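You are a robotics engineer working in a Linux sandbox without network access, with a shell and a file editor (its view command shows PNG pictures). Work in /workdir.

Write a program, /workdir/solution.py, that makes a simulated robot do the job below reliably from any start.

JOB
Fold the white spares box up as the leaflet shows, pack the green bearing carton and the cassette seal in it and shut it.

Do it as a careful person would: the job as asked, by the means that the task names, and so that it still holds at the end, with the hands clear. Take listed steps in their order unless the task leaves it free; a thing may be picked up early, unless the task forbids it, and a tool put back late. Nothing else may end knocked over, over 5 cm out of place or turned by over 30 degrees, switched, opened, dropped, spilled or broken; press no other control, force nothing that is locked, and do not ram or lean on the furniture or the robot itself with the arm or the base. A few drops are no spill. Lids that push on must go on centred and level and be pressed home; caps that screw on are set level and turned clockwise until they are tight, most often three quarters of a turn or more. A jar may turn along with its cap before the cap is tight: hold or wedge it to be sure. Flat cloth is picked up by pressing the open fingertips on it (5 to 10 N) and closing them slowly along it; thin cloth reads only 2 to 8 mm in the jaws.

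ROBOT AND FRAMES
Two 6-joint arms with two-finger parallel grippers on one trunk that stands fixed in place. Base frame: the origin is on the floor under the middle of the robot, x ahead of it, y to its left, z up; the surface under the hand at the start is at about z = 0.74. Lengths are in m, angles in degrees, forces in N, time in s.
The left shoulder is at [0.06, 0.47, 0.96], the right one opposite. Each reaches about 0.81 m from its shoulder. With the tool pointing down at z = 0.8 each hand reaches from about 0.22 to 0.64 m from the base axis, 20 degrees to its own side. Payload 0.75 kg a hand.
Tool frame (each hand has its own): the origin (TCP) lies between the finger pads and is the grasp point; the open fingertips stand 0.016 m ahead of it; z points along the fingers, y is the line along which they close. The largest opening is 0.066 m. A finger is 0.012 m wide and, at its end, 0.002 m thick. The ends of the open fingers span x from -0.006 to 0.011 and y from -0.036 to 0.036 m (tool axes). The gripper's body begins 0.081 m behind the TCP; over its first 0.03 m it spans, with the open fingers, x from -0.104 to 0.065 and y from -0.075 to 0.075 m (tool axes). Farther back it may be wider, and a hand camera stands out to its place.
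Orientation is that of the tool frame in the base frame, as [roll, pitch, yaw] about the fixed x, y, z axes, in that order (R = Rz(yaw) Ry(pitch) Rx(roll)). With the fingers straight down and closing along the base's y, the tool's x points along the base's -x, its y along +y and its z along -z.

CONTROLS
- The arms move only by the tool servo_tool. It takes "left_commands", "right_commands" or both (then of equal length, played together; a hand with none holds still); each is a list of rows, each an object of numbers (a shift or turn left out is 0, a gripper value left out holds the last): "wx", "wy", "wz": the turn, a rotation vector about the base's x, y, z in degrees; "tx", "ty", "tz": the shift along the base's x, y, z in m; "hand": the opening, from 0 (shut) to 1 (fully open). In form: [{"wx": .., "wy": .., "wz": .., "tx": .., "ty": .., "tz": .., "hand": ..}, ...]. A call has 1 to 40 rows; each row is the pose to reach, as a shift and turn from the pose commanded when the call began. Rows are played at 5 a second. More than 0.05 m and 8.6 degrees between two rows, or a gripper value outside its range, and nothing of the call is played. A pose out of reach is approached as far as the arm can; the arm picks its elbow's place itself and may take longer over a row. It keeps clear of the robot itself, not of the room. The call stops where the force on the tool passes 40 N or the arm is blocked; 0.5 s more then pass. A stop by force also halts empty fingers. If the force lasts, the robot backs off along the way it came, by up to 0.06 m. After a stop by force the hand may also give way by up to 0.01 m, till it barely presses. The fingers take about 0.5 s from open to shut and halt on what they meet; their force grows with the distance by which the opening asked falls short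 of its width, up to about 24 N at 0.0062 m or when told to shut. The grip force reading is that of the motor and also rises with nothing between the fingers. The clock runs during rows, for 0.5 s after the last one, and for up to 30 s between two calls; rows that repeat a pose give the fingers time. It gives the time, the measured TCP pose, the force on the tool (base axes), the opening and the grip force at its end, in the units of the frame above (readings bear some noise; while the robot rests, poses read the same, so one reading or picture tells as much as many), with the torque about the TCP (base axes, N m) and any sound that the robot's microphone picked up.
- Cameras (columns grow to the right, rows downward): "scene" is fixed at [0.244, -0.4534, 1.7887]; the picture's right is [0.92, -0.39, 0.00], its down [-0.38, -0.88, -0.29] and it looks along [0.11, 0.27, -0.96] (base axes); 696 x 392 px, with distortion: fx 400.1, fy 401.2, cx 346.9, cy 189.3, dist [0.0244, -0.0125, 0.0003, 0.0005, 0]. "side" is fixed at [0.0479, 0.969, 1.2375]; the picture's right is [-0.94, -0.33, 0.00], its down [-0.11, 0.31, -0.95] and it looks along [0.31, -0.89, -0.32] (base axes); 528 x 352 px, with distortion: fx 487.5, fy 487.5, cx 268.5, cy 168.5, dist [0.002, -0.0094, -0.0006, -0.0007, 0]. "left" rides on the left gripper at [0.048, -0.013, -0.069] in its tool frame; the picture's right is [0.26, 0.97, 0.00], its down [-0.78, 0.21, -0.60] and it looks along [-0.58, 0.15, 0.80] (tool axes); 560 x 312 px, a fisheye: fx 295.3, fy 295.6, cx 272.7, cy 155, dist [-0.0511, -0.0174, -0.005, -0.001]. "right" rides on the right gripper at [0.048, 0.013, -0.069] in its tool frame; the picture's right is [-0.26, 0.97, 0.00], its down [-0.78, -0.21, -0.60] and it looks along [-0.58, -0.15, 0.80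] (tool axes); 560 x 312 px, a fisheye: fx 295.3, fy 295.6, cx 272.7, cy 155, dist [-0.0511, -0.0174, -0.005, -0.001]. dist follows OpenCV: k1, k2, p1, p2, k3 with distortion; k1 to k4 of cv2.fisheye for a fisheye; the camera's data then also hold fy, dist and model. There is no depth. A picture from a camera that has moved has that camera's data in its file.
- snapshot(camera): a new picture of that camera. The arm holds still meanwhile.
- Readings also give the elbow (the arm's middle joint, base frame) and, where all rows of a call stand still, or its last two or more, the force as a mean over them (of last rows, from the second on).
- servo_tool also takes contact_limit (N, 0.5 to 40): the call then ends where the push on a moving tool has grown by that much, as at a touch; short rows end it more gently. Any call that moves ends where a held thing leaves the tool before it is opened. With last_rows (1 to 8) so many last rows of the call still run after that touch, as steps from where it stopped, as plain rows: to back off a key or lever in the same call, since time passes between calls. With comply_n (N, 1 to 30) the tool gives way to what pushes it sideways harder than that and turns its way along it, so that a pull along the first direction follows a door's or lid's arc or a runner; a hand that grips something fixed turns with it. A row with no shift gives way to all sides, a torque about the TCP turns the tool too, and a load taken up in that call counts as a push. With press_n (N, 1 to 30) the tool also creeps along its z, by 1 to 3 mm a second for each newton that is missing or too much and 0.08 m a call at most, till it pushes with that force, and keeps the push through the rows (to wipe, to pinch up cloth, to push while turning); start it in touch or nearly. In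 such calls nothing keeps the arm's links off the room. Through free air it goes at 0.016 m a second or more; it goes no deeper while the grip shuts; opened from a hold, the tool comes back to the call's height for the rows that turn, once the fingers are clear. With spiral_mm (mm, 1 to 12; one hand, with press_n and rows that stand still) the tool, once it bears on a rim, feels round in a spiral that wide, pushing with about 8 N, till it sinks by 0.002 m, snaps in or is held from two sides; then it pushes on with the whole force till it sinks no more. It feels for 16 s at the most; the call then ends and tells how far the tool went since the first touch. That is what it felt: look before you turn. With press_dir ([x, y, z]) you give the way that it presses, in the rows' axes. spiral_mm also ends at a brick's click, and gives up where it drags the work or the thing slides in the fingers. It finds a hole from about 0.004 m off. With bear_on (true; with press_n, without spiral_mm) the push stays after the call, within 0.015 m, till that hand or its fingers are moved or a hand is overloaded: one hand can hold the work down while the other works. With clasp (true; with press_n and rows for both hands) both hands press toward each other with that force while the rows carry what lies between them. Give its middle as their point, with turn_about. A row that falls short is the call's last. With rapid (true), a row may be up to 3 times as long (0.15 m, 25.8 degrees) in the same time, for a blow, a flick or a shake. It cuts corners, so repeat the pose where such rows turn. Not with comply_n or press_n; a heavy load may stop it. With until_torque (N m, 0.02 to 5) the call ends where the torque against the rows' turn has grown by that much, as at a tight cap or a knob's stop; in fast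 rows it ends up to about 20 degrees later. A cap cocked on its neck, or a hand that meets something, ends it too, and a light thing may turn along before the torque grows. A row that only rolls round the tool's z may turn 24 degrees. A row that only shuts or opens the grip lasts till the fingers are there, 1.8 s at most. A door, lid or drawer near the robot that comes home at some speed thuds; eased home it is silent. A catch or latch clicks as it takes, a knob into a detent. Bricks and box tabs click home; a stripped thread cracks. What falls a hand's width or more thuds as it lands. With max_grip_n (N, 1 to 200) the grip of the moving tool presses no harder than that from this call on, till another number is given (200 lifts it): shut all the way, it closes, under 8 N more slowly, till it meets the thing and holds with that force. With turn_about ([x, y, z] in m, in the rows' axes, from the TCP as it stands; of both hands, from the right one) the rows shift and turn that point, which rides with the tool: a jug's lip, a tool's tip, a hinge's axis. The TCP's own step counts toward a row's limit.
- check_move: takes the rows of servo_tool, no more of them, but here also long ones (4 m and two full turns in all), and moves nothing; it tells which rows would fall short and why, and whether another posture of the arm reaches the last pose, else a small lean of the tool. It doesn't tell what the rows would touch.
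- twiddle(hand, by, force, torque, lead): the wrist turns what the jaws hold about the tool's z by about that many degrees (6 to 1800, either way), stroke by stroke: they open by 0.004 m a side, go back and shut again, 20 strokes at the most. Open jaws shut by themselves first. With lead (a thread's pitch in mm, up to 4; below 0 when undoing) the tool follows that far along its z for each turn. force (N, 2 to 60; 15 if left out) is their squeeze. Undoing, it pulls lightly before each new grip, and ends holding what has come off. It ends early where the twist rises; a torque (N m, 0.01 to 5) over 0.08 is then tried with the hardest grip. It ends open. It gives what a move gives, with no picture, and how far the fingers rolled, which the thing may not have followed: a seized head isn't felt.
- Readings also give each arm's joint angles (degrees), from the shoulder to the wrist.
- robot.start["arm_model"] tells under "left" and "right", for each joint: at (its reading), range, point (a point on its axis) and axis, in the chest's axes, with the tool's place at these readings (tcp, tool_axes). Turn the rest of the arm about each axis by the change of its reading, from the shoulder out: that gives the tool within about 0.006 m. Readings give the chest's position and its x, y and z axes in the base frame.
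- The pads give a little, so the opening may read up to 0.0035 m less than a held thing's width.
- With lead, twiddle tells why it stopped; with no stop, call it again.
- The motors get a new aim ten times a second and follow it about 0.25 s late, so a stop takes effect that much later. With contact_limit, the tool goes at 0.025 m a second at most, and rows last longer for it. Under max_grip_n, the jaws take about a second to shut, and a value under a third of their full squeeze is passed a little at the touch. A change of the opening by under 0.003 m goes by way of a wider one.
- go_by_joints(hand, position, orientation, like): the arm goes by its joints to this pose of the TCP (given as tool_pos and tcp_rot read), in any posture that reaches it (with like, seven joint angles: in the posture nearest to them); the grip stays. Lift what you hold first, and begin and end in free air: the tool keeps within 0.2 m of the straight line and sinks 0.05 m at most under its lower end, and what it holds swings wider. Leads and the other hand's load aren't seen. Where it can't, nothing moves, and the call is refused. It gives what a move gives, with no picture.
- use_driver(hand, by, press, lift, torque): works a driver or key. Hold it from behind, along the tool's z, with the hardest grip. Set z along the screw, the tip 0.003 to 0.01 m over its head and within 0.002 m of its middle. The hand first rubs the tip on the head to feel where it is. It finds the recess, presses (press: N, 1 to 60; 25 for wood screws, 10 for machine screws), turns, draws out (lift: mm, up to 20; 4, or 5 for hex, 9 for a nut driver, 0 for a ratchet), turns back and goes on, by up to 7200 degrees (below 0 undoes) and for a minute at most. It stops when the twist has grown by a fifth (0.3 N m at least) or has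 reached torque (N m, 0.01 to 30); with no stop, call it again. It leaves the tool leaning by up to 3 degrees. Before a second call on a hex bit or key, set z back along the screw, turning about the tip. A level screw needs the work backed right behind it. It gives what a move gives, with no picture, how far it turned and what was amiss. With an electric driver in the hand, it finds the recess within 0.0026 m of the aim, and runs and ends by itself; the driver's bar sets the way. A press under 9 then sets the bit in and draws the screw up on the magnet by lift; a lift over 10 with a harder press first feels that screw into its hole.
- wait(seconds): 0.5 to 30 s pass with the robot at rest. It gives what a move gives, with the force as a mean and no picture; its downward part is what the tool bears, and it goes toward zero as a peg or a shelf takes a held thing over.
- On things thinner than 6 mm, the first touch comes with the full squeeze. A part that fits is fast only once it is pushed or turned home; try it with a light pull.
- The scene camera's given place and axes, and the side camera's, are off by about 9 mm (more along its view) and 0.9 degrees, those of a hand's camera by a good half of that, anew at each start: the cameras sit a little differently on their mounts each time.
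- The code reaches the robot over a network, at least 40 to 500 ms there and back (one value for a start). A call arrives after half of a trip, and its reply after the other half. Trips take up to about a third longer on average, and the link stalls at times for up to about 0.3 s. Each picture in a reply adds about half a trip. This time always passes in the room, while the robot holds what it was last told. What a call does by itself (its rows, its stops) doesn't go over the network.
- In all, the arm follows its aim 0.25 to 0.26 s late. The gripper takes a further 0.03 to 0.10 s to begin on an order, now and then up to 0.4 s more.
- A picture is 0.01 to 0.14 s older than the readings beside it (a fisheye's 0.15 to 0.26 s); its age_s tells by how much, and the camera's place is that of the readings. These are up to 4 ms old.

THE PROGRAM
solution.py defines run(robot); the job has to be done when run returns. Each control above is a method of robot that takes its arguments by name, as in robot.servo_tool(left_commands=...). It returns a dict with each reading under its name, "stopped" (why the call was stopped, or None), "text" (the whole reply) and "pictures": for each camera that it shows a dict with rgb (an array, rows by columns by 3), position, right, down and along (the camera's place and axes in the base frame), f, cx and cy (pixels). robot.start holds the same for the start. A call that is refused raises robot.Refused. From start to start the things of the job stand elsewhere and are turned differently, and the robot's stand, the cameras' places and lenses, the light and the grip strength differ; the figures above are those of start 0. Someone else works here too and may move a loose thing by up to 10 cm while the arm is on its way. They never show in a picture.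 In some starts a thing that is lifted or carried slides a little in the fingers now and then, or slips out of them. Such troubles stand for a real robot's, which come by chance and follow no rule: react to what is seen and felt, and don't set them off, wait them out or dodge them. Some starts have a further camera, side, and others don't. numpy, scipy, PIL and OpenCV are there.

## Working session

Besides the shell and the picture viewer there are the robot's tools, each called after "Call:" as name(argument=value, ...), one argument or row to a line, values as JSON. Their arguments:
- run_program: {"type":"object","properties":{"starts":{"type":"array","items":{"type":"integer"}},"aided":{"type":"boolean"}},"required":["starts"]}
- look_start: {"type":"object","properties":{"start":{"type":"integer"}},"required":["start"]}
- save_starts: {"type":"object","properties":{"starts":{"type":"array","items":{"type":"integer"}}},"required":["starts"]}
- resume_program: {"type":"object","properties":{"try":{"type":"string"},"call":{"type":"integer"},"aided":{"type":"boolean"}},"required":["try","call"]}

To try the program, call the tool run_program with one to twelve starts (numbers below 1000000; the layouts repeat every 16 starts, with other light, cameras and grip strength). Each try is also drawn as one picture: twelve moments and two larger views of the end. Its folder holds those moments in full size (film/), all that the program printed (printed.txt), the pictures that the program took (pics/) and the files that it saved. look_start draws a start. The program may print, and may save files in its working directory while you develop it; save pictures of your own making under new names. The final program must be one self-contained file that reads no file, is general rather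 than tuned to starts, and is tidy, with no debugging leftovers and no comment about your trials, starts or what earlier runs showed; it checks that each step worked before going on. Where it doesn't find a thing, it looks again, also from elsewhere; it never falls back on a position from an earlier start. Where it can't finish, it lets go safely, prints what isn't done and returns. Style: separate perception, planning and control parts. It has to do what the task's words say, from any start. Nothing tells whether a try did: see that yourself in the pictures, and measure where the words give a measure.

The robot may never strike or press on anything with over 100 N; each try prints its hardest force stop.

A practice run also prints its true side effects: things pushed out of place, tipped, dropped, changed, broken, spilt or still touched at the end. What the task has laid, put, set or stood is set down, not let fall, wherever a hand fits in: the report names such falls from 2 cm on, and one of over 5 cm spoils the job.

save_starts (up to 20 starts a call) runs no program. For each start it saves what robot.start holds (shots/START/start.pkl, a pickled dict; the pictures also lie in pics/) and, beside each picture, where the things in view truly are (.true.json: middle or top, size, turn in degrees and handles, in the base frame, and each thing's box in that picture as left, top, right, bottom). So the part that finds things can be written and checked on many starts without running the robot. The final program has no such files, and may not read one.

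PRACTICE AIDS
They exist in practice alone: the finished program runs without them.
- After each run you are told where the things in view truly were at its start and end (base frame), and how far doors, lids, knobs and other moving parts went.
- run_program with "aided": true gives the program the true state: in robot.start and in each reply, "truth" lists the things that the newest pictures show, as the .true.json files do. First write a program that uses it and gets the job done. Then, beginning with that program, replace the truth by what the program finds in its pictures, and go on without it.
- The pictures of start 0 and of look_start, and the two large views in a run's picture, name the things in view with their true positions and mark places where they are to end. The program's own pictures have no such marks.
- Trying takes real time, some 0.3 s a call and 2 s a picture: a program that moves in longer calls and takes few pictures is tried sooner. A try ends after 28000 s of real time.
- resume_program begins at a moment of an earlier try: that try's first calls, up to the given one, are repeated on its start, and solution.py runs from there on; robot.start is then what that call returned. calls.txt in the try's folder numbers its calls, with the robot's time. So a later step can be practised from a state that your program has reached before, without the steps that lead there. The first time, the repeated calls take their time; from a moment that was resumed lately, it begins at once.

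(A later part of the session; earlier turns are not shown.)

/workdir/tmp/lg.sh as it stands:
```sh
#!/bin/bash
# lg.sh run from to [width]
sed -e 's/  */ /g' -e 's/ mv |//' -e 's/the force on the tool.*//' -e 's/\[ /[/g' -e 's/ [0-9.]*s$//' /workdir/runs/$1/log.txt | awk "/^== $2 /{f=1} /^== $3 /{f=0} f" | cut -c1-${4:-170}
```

```bash
cd /workdir; wc -l dev/*.py solution.py; cat tmp/x.py; ls runs | tail -5; cd tmp; ./lg.sh 066_start79 14 99 | head -120
```

```text
   190 dev/a_geom.py
   114 dev/b_box.py
   119 dev/base.py
    48 dev/boxm.py
     6 dev/build.py
   531 dev/c_percept.py
  2026 dev/core.py
   171 dev/d_control.py
   166 dev/dbg.py
   530 dev/e_plan.py
   490 dev/f_task.py
    58 dev/fake.py
    21 dev/tools.py
  2193 solution.py
  6663 total
run=auto(verb=1)
066_start70
066_start7008
066_start77
066_start78
066_start79
== 14 fold in the flap: call 478 t=1399.80
 pin left room 5 tilt 22 to -109 br 34 tip [-13. 26. 5.] other:5(b26) joints:6(b0) (0.3s)
 481 est s0.70/323 l0.82/68 box [356.4 -126.9 20.2] err [2.4 2.1 1.2] lid=14~1.6T8
 484 l [-10 24 7] e[2.3 -2.4 1.9] F[-1 -2 18] w0 [354 -129 741 19 0]
 488 est s0.70/328 r0.97/120 box [356.1 -125.2 20.1] err [3.1 1.8 1.1] flap=-8~2.0T0
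 492 r [-29 -166 239] e[0.9 -0.5 -0.1] F[4 7 1] w36 back=56 flap=56 lid=12 [353 -125 741 19 0]
 497 est s0.69/344 box [355.6 -121.7 20.3] err [2.6 2.3 1.3] back=35~2.6(0.69)T36 lid=10~2.9(0.68)T8 flap=56~3.8(0.94)T56
 499 est s0.68/346 r0.90/229 box [355.4 -121.6 20.2] err [2.4 2.4 1.2] back=33~2.1(0.76)T36 lid=12~2.6(0.75)T8 flap=55~1.3(0.98)T56
 502 est s0.67/363 r0.97/70 box [355.4 -121.6 20.2] err [2.4 2.4 1.2] back=34~2.0(0.73)T36 lid=13~2.6(0.72)T8 flap=54~1.8(0.97)T56
== 15 pack the bearing carton: call 503 t=1497.10
 505 bearing carton by left: True q0.66 [0.6115 0.3051 -1. ] true ([0.61, 0.301, 0.754], 177.0)
 packing left room 3 tilt 35 to -21 br -21 tip [393. 310. 9.] [20. -26. 8.] joints:3(b0) table:56(b3) (0.2s)
 508 est s0.66/368 l0.00/0 box [355.4 -121.7 20.2] err [2.4 2.3 1.2]
 508 bearing carton by left: True q0.64 [0.6085 0.3043 -1. ] true ([0.61, 0.301, 0.754], 177.0)
 510 l [391 308 10] e[0.8 -2.2 0.8] F[-8 3 2] w56 back=36 lid=8 [353 -124 741 19 0]
 511 l [388 312 36] e[-1.5 1.6 -2.8] F[8 -3 -7] w56 [353 -124 741 19 0]
 512 l [19 -26 70] e[-1.2 -0.8 -4. ] F[-8 14 0] w56 [353 -124 741 19 0]
 514 est s0.66/297 l0.79/63 box [355.3 -121.5 20.2] err [2.3 2.5 1.2]
 515 l [19 -27 8] e[-1.1 -0.8 -0.9] F[-4 7 6] w66 [353 -124 741 19 0]
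 517 bearing carton by left: True q0.47 [0.3868 -0.1553 -1. ] true ([0.378, -0.14, 0.753], 109.0)
 520 est s0.66/367 box [355.6 -122. 20.2] err [2.6 2. 1.2] lid=13~2.6T8
 520 bearing carton by scene: True q0.80 [0.3836 -0.1394 20. ] true ([0.378, -0.14, 0.753], 109.0)
== 16 pack the cassette seal: call 521 t=1543.10
 523 cassette seal by left: True q0.86 [0.6032 0.2108 0. ] true ([0.601, 0.205, 0.752], -6.0)
 526 est s0.68/356 l0.00/0 box [355.7 -122.1 20.2] err [2.7 1.9 1.2] lid=14~2.6T8
 526 cassette seal by left: True q0.78 [0.6022 0.2095 0. ] true ([0.601, 0.205, 0.752], -6.0)
 530 l [346 222 5] e[-3.5 -0.1 -2.5] F[-10 5 4] w51 [353 -124 741 19 0]
 531 l [349 220 41] e[-0.6 -2. 3.6] F[1 -2 -6] w51 [353 -124 741 19 0]
 532 l [-20 41 73] e[-1.7 -1.1 -0.4] F[-6 13 0] w51 [353 -124 741 19 0]
 534 est s0.66/307 l0.88/50 box [355.8 -122.1 20.2] err [2.8 1.9 1.2] lid=14~2.4T8
 535 l [-17 45 6] e[1.5 2.3 -0.8] F[-5 12 11] w66 [353 -126 741 19 0]
 537 cassette seal by left: True q0.95 [0.3197 -0.085 0. ] true ([0.317, -0.087, 0.751], -51.0)
 539 est s0.67/356 box [355.5 -123.7 20.4] err [2.5 2.3 0.4] lid=14~2.8T8
== 17 shut the lid: call 540 t=1588.50
 lid_swing right room 1 tilt 46 to 90 br 180 tip [-0. -202. 22.] table:1(b8) joints:26(b0) (0.0s)
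 front_stop left room 1 tilt 24 to -90 br 0 tip [0. 132. 30.] flap:1(b4) joints:13(b0) (0.0s)
 543 est s0.67/335 l0.76/62 box [355.3 -123.7 20.4] err [2.3 2.3 0.4] back=31~2.3T36
 lid_swing right room 0 tilt 46 to 90 br 180 tip [-0. -202. 22.] table:0(b8) joints:26(b0) (0.0s)
 545 l [-1 132 31] e[-0.7 -0.9 0.6] F[-4 5 2] w60 [354 -128 741 20 0]
 549 est s0.50/329 r0.94/87 box [359.7 -122.9 21.9] err [1.7 3.1 -0.1] back=13~1.2T2 lid=5~2.4T12 flap=54~0.0T70
 choose lid_swing right failed -31
 option 12 [-31. 27. 28.] worst q [1. 61. 78. 47. 70. -49.] tip [25. -212. -9.] table:-31(b3) joints:16(b0)
 option 15 [-31. 29. 28.] worst q [1. 60. 80. 47. 70. 130.] tip [25. -212. -9.] table:-31(b8) joints:17(b0)
setback: the right hand finds no posture with enough room
 550 l [0 131 29] e[0.2 -1.1 -0.2] F[-4 8 3] w66 back=2 flap=70 lid=12 [359 -129 741 22 0]
 552 r [-11 -218 71] e[-0.3 0.1 -2.1] F[-1 0 3] w66 [359 -129 741 22 0]
 557 est s0.72/359 box [361.2 -126.5 22.1] err [2.2 2.5 0.1] back=37~2.0(0.75)T2 lid=9~2.9(0.77)T12 flap=66~3.7(0.79)T70 nw=103~1.1T88
 557 bearing carton by scene: True q0.80 [0.3913 -0.1439 22. ] true ([0.386, -0.145, 0.753], 111.0)
 557 cassette seal by scene: True q0.85 [0.3259 -0.0903 0. ] true ([0.323, -0.094, 0.751], -49.0)
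 559 est s0.74/352 r0.50/176 box [361.2 -126.5 22.1] err [2.2 2.5 0.1] back=37~1.9(0.58)T2 lid=7~2.8(0.58)T12 flap=68~3.1(0.42)T70 fw=96~0.6T91 nw=102~0.8T88
 561 est s0.74/352 r0.27/62 box [361.2 -126.5 22.1] err [2.2 2.5 0.1] back=38~1.3(0.66)T2 lid=5~1.6(0.76)T12 flap=70~1.0(0.60)T70 fw=96~0.5T91 nw=102~0.7T88
 lid_swing right room 4 tilt 46 to 90 br -0 tip [-0. -200. 25.] table:4(b3) joints:24(b0) (0.0s)
 565 est s0.66/335 l0.71/62 box [361.1 -126.3 22.2] err [2.1 2.7 0.2] back=38~1.3T2 flap=54~0.1T70 nw=102~0.7T88
 568 l [0 133 30] e[0.2 0.4 -0.4] F[-3 6 4] w60 [359 -129 741 22 0]
 571 est s0.63/308 r0.38/13 box [361.2 -125.9 22.4] err [2.2 3.1 0.4] back=38~1.3T-0 flap=54~0.1T109 fw=97~0.7T91 nw=102~0.7T88
 lid_swing right room 4 tilt 46 to 90 br 180 tip [-0. -200. 26.] table:4(b8) joints:25(b0) (0.0s)
 578 r [-11 -81 43] e[-11.4 7.6 -13.6] F[6 1 -5] w52 back=0 lid=2 [358 -132 741 20 0]
 tuck left room 5 tilt 16 to -90 br 0 tip [-0. 50. 205.] joints:5(b0) block7:54(b5) (0.1s)
 584 est s0.71/82 l0.52/98 box [360.6 -129.2 21.1] err [2.6 2.8 1.1] back=89~0.9T0 lid=39~1.0(0.38)T2 fw=97~0.8T91 nw=102~0.9T88
 choose tuck left failed -68
 option 0 [22. 21. 5. 24. 22. -68. -68.] worst q [-62. 68. 0. -4. 94. -82.] tip [-0. 11. 251.] joints:-18(b0) other:116(b0)
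 option 1 [20. 20. 12. 23. 20. -68. -68.] worst q [-59. 69. 0. -14. 95. -82.] tip [-0. 11. 251.] joints:-18(b0) other:118(b0)
setback: the left hand finds no posture with enough room
 585 l [-1 55 202] e[0. 1. -3.3] F[8 -13 -1] w66 [358 -132 741 20 0]
 587 r [1 -85 54] e[-0.9 -1.7 -1.3] F[-6 -2 3] w66 [358 -132 741 20 0]
 592 est s0.63/354 box [360.3 -129.2 20.8] err [2.3 2.8 0.8] back=34~2.1(0.56)T0 lid=5~3.8(0.57)T2 flap=56~6.0(0.00)T52 fw=98~1.1T91 nw=102~1.2T88
 594 est s0.60/368 r0.78/222 box [360.4 -129.3 20.8] err [2.4 2.7 0.8] back=35~2.0(0.43)T0 lid=6~2.6(0.43)T2 flap=1~6.0(0.00)T52 fw=98~0.8T91 nw=102~0.9T88
 596 est s0.55/372 r0.20/97 box [360.4 -129.4 20.8] err [2.4 2.6 0.8] back=12~1.6(0.33)T0 lid=6~2.5(0.29)T2 flap=-0~6.0(0.00)T52 fw=98~0.6T91 nw=96~1.0T88
 choose lid_swing right failed -34
 option 15 [-34. 29. 28.] worst q [-0. 60. 82. 48. 69. 129.] tip [25. -212. -12.] table:-34(b8) joints:17(b0)
 option 12 [-34. 28. 29.] worst q [0. 61. 80. 47. 69. -50.] tip [25. -212. -12.] table:-34(b3) joints:16(b0)
setback: the right hand finds no posture with enough room
 598 est s0.61/368 box [360.4 -129.2 20.9] err [2.4 2.8 0.9] back=34~2.1(0.53)T0 lid=4~3.9(0.53)T2 flap=56~6.0(0.00)T52 fw=98~1.1T91 nw=98~1.1T88
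 600 est s0.43/372 r0.85/244 box [360.4 -129.3 20.9] err [2.4 2.7 0.9] back=10~1.8(0.28)T0 lid=3~2.8(0.19)T2 flap=23~6.0(0.00)T52 fw=98~0.8T91 nw=98~0.8T88
 602 est s0.61/368 r0.35/48 box [360.5 -129.4 20.9] err [2.5 2.6 0.9] back=34~2.0(0.46)T0 lid=4~3.7(0.47)T2 flap=15~6.0(0.00)T52 fw=98~0.7T91 nw=99~0.7T88
 lid_swing right room -2 tilt 46 to 90 br -0 tip [-0. -203. 19.] table:-2(b3) joints:24(b0) (0.0s)
 front_stop left room -0 tilt 24 to -90 br 0 tip [-0. 132. 30.] flap:-0(b15) joints:14(b0) (0.0s)
 606 est s0.62/352 l0.73/62 box [360.2 -129.2 20.9] err [2.2 2.8 0.9] back=34~1.9T0 flap=15~0.1T52 nw=99~0.7T88
 lid_swing right room -3 tilt 46 to 90 br -0 tip [-0. -204. 18.] table:-3(b3) joints:24(b0) (0.0s)
 609 l [-1 132 33] e[-0.5 -1. 2.7] F[-3 6 3] w60 flap=52 [358 -133 741 20 0]
 612 est s0.74/318 r0.44/16 box [361.7 -127.5 21.7] err [1.7 3.5 0.7] back=34~1.8T-0 lid=0~3.0T10 flap=15~0.1T58 fw=98~0.7T91 nw=99~0.7T88
 lid_swing right room -4 tilt 46 to 90 br -180 tip [-0. -204. 18.] table:-4(b8) joints:24(b0) (0.0s)
 ! 613 stopped in row 3 (right hand): the arm was blocked (hand on something outside); []
setback: stopped in row 3 (right hand): the arm was blocked (hand on something outside); the commanded pose is now the measured one
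 614 l [2 134 31] e[0.6 1.2 -0.5] F[-1 3 0] w65 flap=58 inner=94 lid=10 rim=85 [361 -131 742 21 0]
 616 r [-6 -285 26] e[-0.4 -0.2 -0.2] F[-4 1 2] w66 [361 -131 741 21 0]
 620 est s0.75/353 box [363.2 -128.1 21.2] err [2.2 2.9 0.2] back=35~2.0(0.82)T5 lid=9~3.0(0.84)T8 flap=59~3.9(0.81)T58 fw=98~1.0T91 nw=99~1.0T88
 622 est s0.77/353 r0.51/244 box [363.3 -128.3 21.2] err [2.3 2.7 0.2] back=35~1.9(0.59)T5 lid=7~2.7(0.60)T8 flap=63~2.7(0.32)T58 fw=98~0.8T91 nw=99~0.8T88
 624 est s0.78/352 r0.34/61 box [363.3 -128.3 21.2] err [2.3 2.7 0.2] back=36~1.2(0.74)T5 lid=4~1.5(0.83)T8 flap=66~1.1(0.62)T58 fw=98~0.6T91 nw=99~0.6T88
 lid_swing right room 1 tilt 46 to 90 br 180 tip [-0. -201. 23.] table:1(b8) joints:25(b0) (0.0s)
 front_stop left room 2 tilt 24 to -90 br 0 tip [-0. 132. 30.] flap:2(b4) joints:14(b0) (0.0s)
 628 est s0.67/350 l0.69/64 box [363.1 -128.1 21.3] err [2.1 2.9 0.3] back=37~1.2T5 nw=99~0.6T88
 lid_swing right room 1 tilt 46 to 90 br -180 tip [-0. -201. 23.] table:1(b8) joints:25(b0) (0.0s)
 630 l [-1 131 32] e[-0.6 -1.9 1.6] F[-4 8 6] w60 back=4 [362 -133 742 21 0]
 634 est s0.70/319 r0.08/26 box [364.3 -130.9 21.4] err [2.3 3.1 0.4] back=37~1.3T4 fw=98~0.7T91 nw=99~0.7T88
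 lid_swing right room 1 tilt 46 to 90 br -0 tip [-0. -201. 23.] table:1(b3) joints:24(b0) (0.0s)
 641 r [-16 -79 32] e[-16.3 9.8 -24.9] F[5 2 -4] w52 back=0 lid=2 rim=84 [362 -135 741 20 0]
 tuck left room 5 tilt 15 to -90 br 180 tip [-0. 54. 199.] joints:5(b0) other:112(b5) (0.1s)
 648 est s0.55/149 l0.79/84 box [363.7 -131.9 21. ] err [1.7 3.1 1. ] back=111~1.0T0 lid=66~1.1(0.39)T2 fw=98~0.8T91 nw=99~0.8T88
 651 l [-1 63 151] e[-0.8 0.7 -6. ] F[-2 3 1] w58 | r [-2 -88 47] e[-3.6 -0.1 -9.7] F[2 1 -6] w52 [362 -135 741 20 0]
 652 l [-2 65 144] e[-1.8 0.3 -2.3] F[9 -15 -1] w58 | r [-2 -88 47] e[-3.3 -0. -9.4] F[3 0 -5] w52 [362 -135 741 20 0]
 653 l [0 74 118] e[-0.4 1.3 -0.9] F[9 -14 -1] w56 | r [-1 -88 48] e[-2.6 0.1 -8.6] F[3 0 -5] w52 [362 -135 741 20 0]
 654 l [-2 71 103] e[-1.6 -1.6 1.5] F[8 -13 -2] w49 | r [-1 -79 50] e[-3. 8.6 -6.5] F[3 0 -4] w52 [362 -135 741 20 0]
 655 l [-3 67 93] e[-2.7 -2.2 2.3] F[6 -10 -4] w42 | r [-2 -73 52] e[-3.5 14.2 -4.6] F[2 -1 -4] w52 [362 -135 741 20 0]
 656 l [-2 69 81] e[-1.8 -2.6 2.3] F[7 -8 -4] w42 | r [-2 -73 53] e[-3.3 14.2 -4.3] F[2 0 -4] w52 [362 -135 741 20 0]
 657 l [-3 72 67] e[-2.9 -2.6 0.6] F[1 -1 5] w43 | r [-2 -73 53] e[-3.2 14.3 -4. ] F[2 0 -4] w52 [362 -135 741 20 0]
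 658 l [-1 82 65] e[-0.7 2.1 -3.6] F[-3 5 2] w47 | r [-2 -86 50] e[-3.2 1.9 -6.9] F[2 1 -4] w52 [361 -133 741 21 0]
 659 l [-1 90 56] e[-0.6 3.6 -4.6] F[8 -11 -4] w60 | r [-1 -86 50] e[-3. 1.8 -6.7] F[0 0 -3] w52 [361 -133 741 21 0]
 660 l [-1 91 39] e[-0.6 3.4 -4.9] F[1 -2 3] w60 | r [-1 -86 50] e[-2.7 1.7 -6.5] F[1 0 -4] w52 [361 -133 741 21 0]
 662 l [4 104 18] e[3.5 16.7 -26.1] F[-2 2 2] w60 [361 -133 741 21 0]
 668 est s0.68/278 box [362.8 -130.7 20.8] err [1.8 2.3 -0.2] back=73~2.1(0.50)T0 lid=98~3.3(0.49)T3 flap=31~9.6(0.94)T58 fw=98~2.2T91 nw=99~2.2T88
 670 est s0.68/282 r0.77/167 box [362.8 -130.6 20.9] err [1.8 2.4 -0.1] back=94~1.0(0.60)T0 lid=84~1.1(0.60)T3 flap=79~1.7(0.83)T58 fw=98~2.2T91 nw=99~2.2T88
The box is folded, packed and shut.
END call 671 t 1991.5 {'front': 89, 'rim': 86, 'inner': 93, 'back': 94, 'lid': 84, 'flap': 79, 'far': 89, 'ffe': 90, 'fbe': 86, 'fw': 98, 'near': 89, 'nfe': 90, 'nbe': 84
```

```bash
cd /workdir; cat dev/f_task.py
```

```text
# ======================================================================================
# Looking and reaching, as all steps share them
# ======================================================================================

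class Cell:
    """The robot at its table."""

    def __init__(self, robot):
        self.arms = {hand: Arm(hand, robot.start) for hand in HANDS}
        self.tracker = Tracker(self.arms)
        self.motion = Motion(robot, self.arms, self.tracker)
        self.plan = Handgrips(self.arms, self.tracker)
        self.carton = Item("bearing carton", 0.056, 0.020, square=True)
        self.seal = Item("cassette seal", 0.053, 0.016, square=False)
        self.tray = None

    def picture(self, name):
        return self.tracker.take_in(name, self.motion.call("snapshot", camera=name)["pictures"][name])

    def expect(self, sigma, **angles):
        for crease, angle in angles.items():
            self.tracker.expect(crease, angle, sigma)

    def travel(self, hand, way, tolerance=None):
        self.motion.go(tolerance=tolerance, **{hand: self.plan.route(hand, way)})

    def let_go(self, *hands, by=0.03 * EZ):
        """Take the load off where the fingertips now are, and draw them away."""
        tips = {hand: self.motion.pose(hand)[0] for hand in hands}
        self.motion.move(speed=0.06, free=hands, **{hand: [Way(tip + 0.1 * by, push=np.zeros(3)), Way(tip + by)]
                                                    for hand, tip in tips.items()})

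    def draw_back(self):
        """After a setback: open the jaws, and draw the fingers out of whatever they are in."""
        for hand, arm in self.arms.items():
            tip, R = self.motion.pose(hand)
            if self.plan.room_at(hand, Way(tip, R, arm.width)) < 8:
                with suppress(Setback):
                    self.motion.move(**{hand: [Way(tip, R, min(arm.width + 0.016, FULL_OPEN), np.zeros(3), pause=0.6)]})
                    self.let_go(hand, by=0.01 * EZ - 0.05 * R[:, 2])

    def park(self):
        """Take both hands out of the scene camera's way, the one with more room first."""
        def room(hand):
            return self.plan.room_at(hand, Way(*self.motion.pose(hand), self.arms[hand].width))

        for number in range(4):
            try:
                for hand in sorted(HANDS, key=room, reverse=number % 2 == 0):
                    if np.linalg.norm(self.motion.pose(hand)[0] - self.plan.park(hand).tip) > 0.03:
                        self.travel(hand, self.plan.park(hand))
                return
            except Setback:
                self.draw_back()
        raise GiveUp("the hands cannot get clear")

    def furnish(self, but=None):
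        """Tell the planner where the tray and the items are, but for the item to be taken."""
        things = [item.block() for item in (self.carton, self.seal) if item.place is not None and item is not but]
        self.plan.furnish(self.tray, things + [self.tray] * (self.tray is not None and but is None))

    def calibrate(self):
        """Find the blank, and by it the errors of the arms and cameras; say whether all views agree."""
        tracker, plan, shares = self.tracker, self.plan, []
        self.motion.go(**{hand: [plan.park(hand)] for hand in HANDS})
        tracker.reset()
        camera = self.picture("scene")
        if tracker.find_blank(camera) < 0.6:
            return False
        self.tray = find_tray(camera)
        self.furnish()
        for hand, views in (("right", [((0, -120), 20, 0.30), ((0, 0), 85, 0.24), ((60, -140), -25, 0.20)]),
                            ("left", [((0, 60), -55, 0.30), ((-30, 80), -110, 0.22), ((50, 120), -10, 0.20)])):
            for number, (spot, yaw, distance) in enumerate(views):
                self.travel(hand, plan.view(hand, plan.at(*spot, 0), distance, range(yaw - 40, yaw + 41, 20),
                                            lambda sight: 8 * sight[2] + abs(wrap(bearing_of(sight) - yaw)) / 60))
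                camera = self.picture(hand)
                tracker.fit_fingers(camera)
                shares.append(share(tracker.fit_box([camera], 0.04 if number == 0 else 0.023)))
            self.park()
        place, camera = tracker.x[PLACE], self.picture("scene")
        tracker.estimate([camera], {})
        self.tray = find_tray(camera)
        self.note_items(camera)
        return min(shares) > 0.45 and np.linalg.norm((tracker.x[PLACE] - place)[:2]) < 0.004

    def note_items(self, camera):
        for item in (self.carton, self.seal):
            item.find(camera, self.plan.work_limits)
        self.furnish()

    def survey(self, doubts):
        """With the hands clear, find the box and the creases in `doubts` {crease: (least, intended, most)}."""
        tracker, sights = self.tracker, []
        self.park()
        tracker.loosen(0.008, 3, 2)
        scene, crease = self.picture("scene"), next(iter(doubts), None)
        edges = tracker.estimate([scene], doubts)
        self.note_items(scene)
        while len(sights) < 2 and (share(edges, crease) < 0.55 or crease and tracker.spread(crease)[0] > 1.2):
            with suppress(Setback):
                self.travel("right", self.plan.view_of(crease or "floor", sights))
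            camera = self.picture("right")
            sights.append(camera.axes[:, 2])
            edges = tracker.estimate([scene, camera], doubts)
        self.park()
        if share(edges) < 0.35:
            raise GiveUp("the box is not to be seen")

    def peek(self, hand, doubts=None, item=None):
        """Check through the scene's and a hand's camera that nothing has moved, and find where that hand is."""
        tracker, place = self.tracker, self.tracker.x[PLACE]
        tracker.loosen(0.002, 0.6, 0.5)
        cameras = [self.picture("scene"), self.picture(hand)]
        edges = tracker.estimate(cameras, doubts or {})
        if share(edges) < 0.35 or (np.abs(tracker.x[PLACE] - place) > (0.016, 0.016, 5)).any():
            raise Setback("the box is not where it was")
        if item and not item.find(cameras[1], self.plan.work_limits, 0.025):
            raise Setback(f"the {item.name} is not where it was")

    def approach(self, hand, planner, **checks):
        """Go to where a plan begins, looking again on the way; return the rest of the plan as it is then."""
        first = planner()[0]
        higher = first.by(max(TABLE_Z + 0.075 - first.tip[2], 0) * EZ * ("item" not in checks))
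        self.travel(hand, max(higher, first, key=lambda way: min(self.plan.room_at(hand, way), 8)))
        self.peek(hand, **checks)
        first, *ways = planner()
        self.travel(hand, first, 0.002)
        return ways

    def hold(self, hand, spots, force, others=(), states=()):
        """Press the box down on one of the spots."""
        self.motion.move(speed=0.05, **{hand: self.approach(hand, lambda: self.plan.pin(hand, spots, force, others, states))})
        self.motion.ease(hand)

    def slip_under(self, hand, outside, *ways):
        """Feel for the table, and slide a fingertip just above it under a raised edge. Return the waypoints,
        shifted to where the table is felt."""
        self.motion.move(speed=0.04, **{hand: [Way(outside.tip - 0.003 * EZ, push=-4 * EZ)]})
        rise = (self.motion.pose(hand)[0][2] - outside.tip[2] + 0.003) * EZ
        ways = [outside.by(rise, push=np.zeros(3))] + [way.by(rise) for way in ways]
        self.motion.move(speed=0.05, **{hand: ways[:4]})
        return ways

    def catch_edge(self, hand, outside, *ways):
        """Slide a fingertip along the table against a flat edge and lift that a little by friction. Return the
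        waypoints, shifted to where the edge is felt, or None if the finger has slid over it."""
        motion, inward, down = self.motion, unit(ways[0].tip - outside.tip), 7
        motion.move(speed=0.04, **{hand: [Way(outside.tip - 0.001 * EZ, push=-down * EZ)]})
        drop = min(motion.pose(hand)[0][2] - outside.tip[2], 0.004) * EZ
        motion.move(speed=0.02, **{hand: [Way(ways[0].tip + drop, push=down * (0.6 * inward - EZ)),
                                          Way(push=ways[0].push * [1, 1, 0] + inward - down * EZ)]})
        shift = motion.pose(hand)[0] - ways[0].tip
        if shift @ inward < 0.01:
            ways = [way.by(shift + max(-0.002 - shift @ inward, 0) * inward) for way in ways]
            motion.move(speed=0.05, **{hand: ways[:3]})
            if (motion.pose(hand)[0] - ways[2].tip) @ inward < 0.012:
                return [outside, *ways]
        self.let_go(hand, by=0.015 * EZ)
        return None

    def lift_edge(self, hand, planner):
        """Get a finger under or against an edge, and lift it the first stretch; return all waypoints."""
        for _ in range(7):
            ways = self.approach(hand, planner)
            ways = (self.slip_under if ways[1].push is None else self.catch_edge)(hand, *ways)
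            if ways:
                return ways
        raise Setback("the fingertip slides over the edge")

    def take_side(self, planner):
        """Grip a side wall with the right hand; return the waypoints that carry it."""
        astride, *ways = self.approach("right", planner)
        self.motion.move(speed=0.08, right=[astride, ways[0].by(width=0.012, push=-2 * EZ), Way(width=0.0, pause=0.5)])
        return ways

    def leave_side(self):
        self.motion.move(right=[Way(width=0.03, push=np.zeros(3), pause=0.3)])
        self.let_go("right", by=0.055 * EZ)

    def find_item(self, item):
        """Look for an item with the left hand's camera: where it was last seen, then from place to place."""
        plan = self.plan
        spots = [] if item.place is None else [item.place[:2]]
        spots += [] if self.tray is None else [self.tray[0][:2]]
        for spot in spots + [plan.at(0, 30, 0)[:2], (0.38, 0.12), (0.55, 0.12), (0.45, 0.28)]:
            with suppress(Setback):
                self.travel("left", plan.view("left", np.array([*spot, TABLE_Z]), 0.3, range(-90, 31, 20)))
                if item.find(self.picture("left"), plan.work_limits):
                    return
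        raise GiveUp(f"the {item.name} is not to be found")


# ======================================================================================
# The job
# ======================================================================================

Step = namedtuple("Step", "name station action look measure wanted least")
TRIES = 10
LOCKED = {"front": 89.5, "rim": 86, "inner": 93, "far": 89, "near": 89, "far front ear": 90, "near front ear": 90}


class Job(Cell):
    """The leaflet's steps. Each is checked in pictures, and done again where it falls short."""

    locked = pressed_home = False

    def steps(self):
        angle, sprung = self.tracker.angle, {"back": (15, 37, 55), "lid": (5, 20, 42)}

        def look(**doubts):
            return lambda: self.survey(doubts)

        def fold(name, station, action, crease, span, wanted, least, others={}):
            return Step(name, station, lambda again: action(crease, again), look(**{crease: span}, **others),
                        lambda: angle(crease), wanted, least)

        def pack(item, spots):
            return Step(f"pack the {item.name}", "packing", lambda again: self.pack(item, spots), look(), lambda: self.inside(item), 0, -4)

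        sides, ears = ("far", "near"), ("far back ear", "near back ear", "far front ear", "near front ear")
        return [
            fold("crease the near side", "sides", self.start_side, "near", (0, 19, 40), 12, 10),
            fold("crease the far side", "sides", self.start_side, "far", (0, 20, 40), 12, 10, {"near": (5, 19, 40)}),
            *[fold(f"raise the {side} side", "sides", self.fold_side, side, (5, 87, 100), 83, 76,
                   {ear: (-20, -1, 5) for ear in ears if side in ear}) for side in sides],
            *[fold(f"fold in the {ear}", "ears", self.fold_ear, ear, (-10, 85, 110), 80, 68) for ear in ears[:2]],
            *[fold(f"fold in the {ear}", "ears", self.fold_ear, ear, (-10, 77, 110), 71, 62) for ear in ears[2:]],
            fold("raise the front wall", "ears", self.raise_front, "front", (0, 50, 70), 40, 30, {"rim": (0, 2, 20), "inner": (0, 2, 25)}),
            Step("roll the inner wall over until its tabs click", "walls", self.roll_over, self.check_wall, lambda: self.locked, 1, 1),
            Step("crease the lid", "walls", self.start_lid, look(lid=(0, 12, 30), back=(0, 1, 20), flap=(0, 1, 10)),
                 lambda: angle("back") + angle("lid"), 8, 6),
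            fold("raise the back wall", "walls", self.raise_back, "back", (0, 36, 60), 27, 20, {"lid": (0, 20, 50), "flap": (0, 2, 20)}),
            *[fold(f"fold in the {wing}", station, self.fold_wing, wing, (0, 89, 110), 85, 80, {**sprung, "flap": (-25, -5, 5)})
              for wing, station in (("far wing", "wing"), ("near wing", "packing"))],
            Step("fold in the flap", "packing", self.fold_flap, look(flap=(-25, 53, 60), **sprung),
                 lambda: min(angle("flap") + 6, angle("back") + 14, angle("lid") + 31), 42, 30),
            pack(self.carton, [(20, -20), (28, -8), (32, -2), (40, 31), (34, 20)]),
            pack(self.seal, [(-18, 48), (-26, 46), (-32, 38), (-38, 31), (-30, 14), (30, 45)]),
            Step("shut the lid", "packing", self.shut, self.check_lid,
                 lambda: self.pressed_home * (angle("back") + angle("lid")), 162, 162)]

    def attempt(self, action, look):
        try:
            action()
        except Setback as setback:
            print(f"setback: {setback}")
            self.draw_back()
        look()

    def carry_out(self, step):
        for again in range(TRIES):
            if step.measure() >= (step.wanted if again < 2 else step.least):
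                return
            goal = self.plan.station(step.station)
            for _ in range(3):
                if (np.abs(self.tracker.x[PLACE] - goal) > (0.014, 0.014, 5)).any():
                    self.attempt(lambda: self.move_box(goal), lambda: self.survey({}))
            self.attempt(lambda: step.action(again), step.look)
        if step.measure() < step.least:
            raise GiveUp(f"{TRIES} tries were not enough to {step.name}")

    def run(self):
        to_do = self.steps()
        try:
            for _ in range(3):
                with suppress(Setback):
                    if self.calibrate():
                        break
            else:
                raise GiveUp("the flat blank is not to be seen clearly")
            while to_do:
                self.carry_out(to_do[0])
                to_do.pop(0)
            print("The box is folded, packed and shut.")
        except (GiveUp, Setback, self.motion.robot.Refused) as reason:
            print(f"Stopped: {reason}. Not done: {'; '.join(step.name for step in to_do)}.")
            with suppress(GiveUp, self.motion.robot.Refused):
                self.draw_back()
                self.park()

    def move_box(self, goal):
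        """Slide the box to `goal`: by a side wall once one stands, before that under a fingertip of each hand."""
        plan, motion, tracker = self.plan, self.motion, self.tracker
        spots = [(s, y) for y in (-20, 20) for s, side in ((-1, "near"), (1, "far")) if tracker.angle(side) > 60]
        if spots:
            ways = self.take_side(lambda: plan.side_grip(spots, np.linspace([*tracker.x[PLACE], 0], [*goal, 0], 6)))
            motion.move(speed=0.06, spin=15, right=ways)
            tracker.forget(PLACE, goal, [0.006, 0.006, 3])
            self.leave_side()
        else:
            paths = {hand: self.approach(hand, lambda: plan.drag(hand, goal)) for hand in HANDS}
            motion.move(speed=0.05, **{hand: [ways[0], Way(push=-8 * EZ)] for hand, ways in paths.items()})
            longest = max(np.linalg.norm(ways[-1].tip - ways[0].tip) for ways in paths.values())
            motion.together(1 + longest / 0.05, **{hand: ways[1:] for hand, ways in paths.items()})
            tracker.forget(PLACE, goal, [0.006, 0.006, 3])
            self.let_go(*HANDS)

    def start_side(self, side, again):
        """Give a side's crease its first set: pin the side and tip the rest of the blank up about it."""
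        plan, motion = self.plan, self.motion
        holder, lifter, x, along, angle = ("left", "right", -111, 65, 42) if side == "near" else ("right", "left", 111, 70, 50)
        angle += 3 * min(again, 2)
        self.hold(holder, [(x, along + 20, TOP), (x, along, TOP)], 19, states=[plan.tipped(side, 0), plan.tipped(side, angle)])
        ways = self.lift_edge(lifter, lambda: plan.tip_up(side, lifter, along, angle))
        with suppress(Setback):
            motion.move(speed=0.05, **{lifter: [*ways[4:], Way(pause=6), *ways[7:2:-1]]})
        self.let_go(holder)
        below = [way.by(push=np.zeros(3)) for way in ways if way.tip[2] < motion.pose(lifter)[0][2] + 0.005]
        motion.move(speed=0.05, **{lifter: [*below[:0:-1], ways[0].by(push=np.zeros(3))]})
        self.let_go(lifter)

    def fold_side(self, side, again):
        ways = self.approach("right", lambda: self.plan.side_fold(side, 144 + min(2 * again, 3)))
        self.motion.move(speed=0.04, right=ways[:3])
        self.motion.move(speed=0.015, right=[ways[3].by(pause=0.4), *ways[4:8]])
        self.motion.move(speed=0.04, spin=20, right=[*ways[8:], Way(pause=12 + 6 * min(again, 3)), *ways[-2:-9:-1]])
        self.tracker.expect(side, 87, 5)
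        self.leave_side()

    def fold_ear(self, ear, again):
        plan, most = self.plan, (151 if "back" in ear else 136) + 4 * min(again, 2)
        spots = [(*spot, TOP) for spot in {"far front ear": [(-70, 190), (-60, 135), (-30, 190)],
                                           "near front ear": [(70, 192), (40, 192)]}.get(ear, [(0, 185), (-40, 185), (0, 135)])]
        self.hold("left", spots, 10, plan.ear_fold(ear, most)[1:16:3])
        ways = self.approach("right", lambda: plan.ear_fold(ear, most))
        self.motion.move(speed=0.07, right=[*ways, Way(width=0.024, pause=0.3)])
        self.tracker.expect(ear, most - 60, 8)
        self.let_go(*HANDS, by=0.05 * EZ)

    def raise_front(self, crease, again):
        """Lift the box a little by its near side, get a finger under the front's edge, and raise the front wall."""
        plan, motion, place = self.plan, self.motion, self.tracker.x[PLACE]
        spots, others = [(-1, y) for y in (30, 10, -10, -30)], plan.front_raise()[1::2]
        down, up = self.take_side(lambda: plan.side_grip(spots, [(*place, 0), (*place, 0.03 + 0.005 * min(again, 3))], others))
        outside, *ways = self.approach("left", plan.front_raise)
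        motion.move(speed=0.05, right=[up.by(push=EZ)], left=[outside])
        motion.move(speed=0.05, left=ways[:1])
        motion.move(speed=0.04, left=ways[1:2], right=[down.by(push=-8 * EZ)])
        motion.move(speed=0.06, left=[*ways[2:], Way(pause=6), *ways[:2:-1]])
        self.tracker.expect(crease, 50, 8)
        self.let_go("left", by=plan.axes() @ [0, 0.02, 0.04])
        self.leave_side()

    def roll_over(self, again):
        """Roll the inner wall over, clamp the double wall and bring its tabs home."""
        plan, motion, arm = self.plan, self.motion, self.arms["left"]
        self.hold("right", [(-20, y, TOP) for y in (-20, -40, -60)], 16, plan.roll()[:2:-2])
        ways = self.approach("left", plan.roll)
        motion.clicks = 0
        for part in (ways[:-5], ways[-5:-4], [*ways[-4:], Way(width=0.0, pause=0.8)]):
            motion.move(speed=0.04, left=part)
        for _ in range(3):  # Tabs that have jammed on the floor come free as the jaws take a new, lighter grip.
            if 0.014 <= arm.width < 0.022 and motion.pose("left")[0][2] < ways[-1].tip[2] + 0.005:
                motion.move(left=[Way(width=arm.width + 0.012, push=2 * EZ, pause=0.3), Way(width=0.0, pause=0.8)])
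        self.expect(2, front=90, rim=68, inner=111)
        for _ in range(3):
            if arm.width < 0.014 and not motion.clicks:
                self.let_go("right", by=0.05 * EZ)
                self.tracker.loosen(0.004, 1)
                self.press_tabs()
        with suppress(Setback):
            motion.move(left=[Way(push=np.zeros(3)), Way(width=0.05, pause=0.3)])
        self.expect(4, **LOCKED if motion.clicks else {"front": 51, "rim": 34, "inner": 72})
        self.let_go(*HANDS, by=0.05 * EZ)

    def check_wall(self):
        """The double wall is locked if its tabs were heard and it is seen to stand by itself."""
        if self.motion.clicks:
            self.expect(FAST / 2, **LOCKED)
            self.survey({"front": (45, 89.5, 92)})
            self.locked = self.tracker.angle("front") > 70
        if self.locked:
            self.expect(FAST / 2, **LOCKED)
        else:
            self.survey({"front": (46, 51, 55), "rim": (0, 34, 52), "inner": (0, 72, 80)})

    def press_tabs(self):
        """Press on the double wall's top and ease the jaws, so that the tabs slide along the floor into their slots."""
        motion, (touch, press) = self.motion, self.approach("right", self.plan.ridge_press)
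        motion.move(speed=0.05, right=[touch, press])
        for force in (14, 18, 21, 23):
            if motion.pose("right")[0][2] < touch.tip[2] - 0.012:
                return
            if np.linalg.norm(self.arms["right"].force) < 31:
                motion.move(right=[Way(push=-force * EZ)])
        for width in (4, 6, 8, 9, 10, 11, 12, 0, 9, 11, 13, 0):
            if motion.clicks < 2:
                motion.move(left=[Way(width=width / 1000, pause=0.5)])

    def hold_floor(self, planner):
        """Pin the floor with the left hand, out of the way of the right hand's plan."""
        spots, states = [(-10, 30, TOP), (-30, 40, TOP), (-40, 55, TOP)], [self.tracker.frames(), self.tracker.frames(back=91, lid=30)]
        self.hold("left", spots, 16, planner()[::-3], states)

    def start_lid(self, again):
        self.hold_floor(self.plan.lid_start)
        ways = self.lift_edge("right", self.plan.lid_start)
        self.motion.move(speed=0.06, right=[*ways[4:], Way(pause=3 + 3 * min(again, 3)), *ways[-2:2:-1]])
        self.expect(5, lid=12)
        self.let_go("right", by=-0.04 * self.plan.axes()[:, 1])
        self.let_go("left", by=0.06 * EZ)

    def lead_lid(self, planner, **rests):
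        """Take hold of the lid, lead it, and let it go where it comes to rest."""
        self.hold_floor(planner)
        self.motion.move(speed=0.08, right=[*self.approach("right", planner), Way(width=0.036, push=np.zeros(3), pause=0.3)])
        self.expect(5, back=37, lid=20, **rests)
        self.let_go("right", by=-0.055 * self.motion.pose("right")[1][:, 2])
        self.let_go("left", by=0.06 * EZ)

    def raise_back(self, crease, again):
        self.lead_lid(self.plan.back_raise)

    def fold_wing(self, wing, again):
        self.lead_lid(lambda: self.plan.wing_fold(wing, 158 + 2 * min(again, 2)), **{wing: 89})

    def fold_flap(self, again):
        self.lead_lid(self.plan.flap_fold, flap=53)

    def inside(self, item):
        """How far (mm) an item lies inside the part of the floor that wings and flap leave free."""
        if item.place is None or not item.handled:
            return -np.inf
        corners = self.plan.local(item.outline @ rot_z(item.place[2]).T + [*item.place[:2], 0])
        return (np.array([87, 81]) - np.abs(corners[:, :2])).min()

    def pack(self, item, spots):
        plan, motion, arm = self.plan, self.motion, self.arms["left"]

        def held():
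            return -0.009 < arm.width - item.size < 0.005

        self.find_item(item)
        self.furnish(but=item)
        take, *carry, put = self.approach("left", lambda: plan.packing(item, spots), item=item)
        item.handled = True
        motion.move(speed=0.06, left=[take, Way(width=0.0, pause=0.6)])
        try:
            for part in (carry[:1], carry[1:]):
                if not held():
                    raise Setback(f"the {item.name} is not in the jaws")
                motion.move(speed=0.08, left=part)
            self.peek("left")
        except Setback:
            if held():
                motion.move(speed=0.08, left=[Way(motion.pose("left")[0] + 0.01 * EZ), carry[0].by(0.04 * EZ)])
                self.set_down(take)
            raise
        self.set_down(put)
        item.place = put.tip * [1, 1, 0] + bearing_of(put.R[:, 1]) * EZ
        if not item.find(self.picture("left"), plan.work_limits, 0.03):
            item.place = None

    def set_down(self, way):
        self.motion.move(speed=0.05, left=[way.by(width=0.0), Way(push=-3 * EZ), Way(width=FULL_OPEN, pause=0.5)])
        self.let_go("left", by=0.07 * EZ)

    def shut(self, again):
        """The right hand swings the lid over and holds the back wall up; the left tucks the flap in and presses home."""
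        plan, motion, tracker, self.pressed_home = self.plan, self.motion, self.tracker, False
        tracker.expect("flap", min(tracker.angle("flap"), 54), FAST / 2)  # A finger must not get inside the flap.
        motion.move(speed=0.04, left=self.approach("left", lambda: plan.front_stop(plan.lid_swing([plan.park("left")])[-3:])))
        ways = self.approach("right", plan.lid_swing)
        motion.move(speed=0.05, right=ways)
        motion.settle(0.002, 2, right=ways[-1].tip)
        self.let_go("left", by=plan.axes() @ [0, 0.04, 0.01])
        tracker.expect("back", 89, 1)
        tracker.expect("lid", max(53, tracker.angle("lid") + 3), 4)
        for way in self.approach("left", plan.tuck, doubts={"lid": (40, 53, 72)}):
            motion.move(speed=0.04, left=[way], right=[Way(push=-way.push * [1, 1, 0])])
            if motion.pose("left")[0][2] > way.tip[2] + 0.012:
                raise Setback("the lid does not come down")
        motion.move(left=[Way(push=-(5 + 3 * min(again, 2)) * EZ, pause=8)])
        self.expect(3, back=88, lid=94, flap=86)
        self.pressed_home = True
        self.let_go("right", by=plan.axes() @ [0, -0.03, 0.04])
        motion.call("wait", seconds=5)
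        self.let_go("left", by=0.05 * EZ)

    def check_lid(self):
        if self.pressed_home:
            self.survey({"lid": (45, 94, 98), "back": (45, 88, 92), "flap": (0, 86, 100)})
        else:
            self.expect(5, back=48, flap=50)
            self.survey({"lid": (10, 50, 62), "back": (35, 48, 60), "flap": (0, 50, 60)})


def run(robot):
    Job(robot).run()
```

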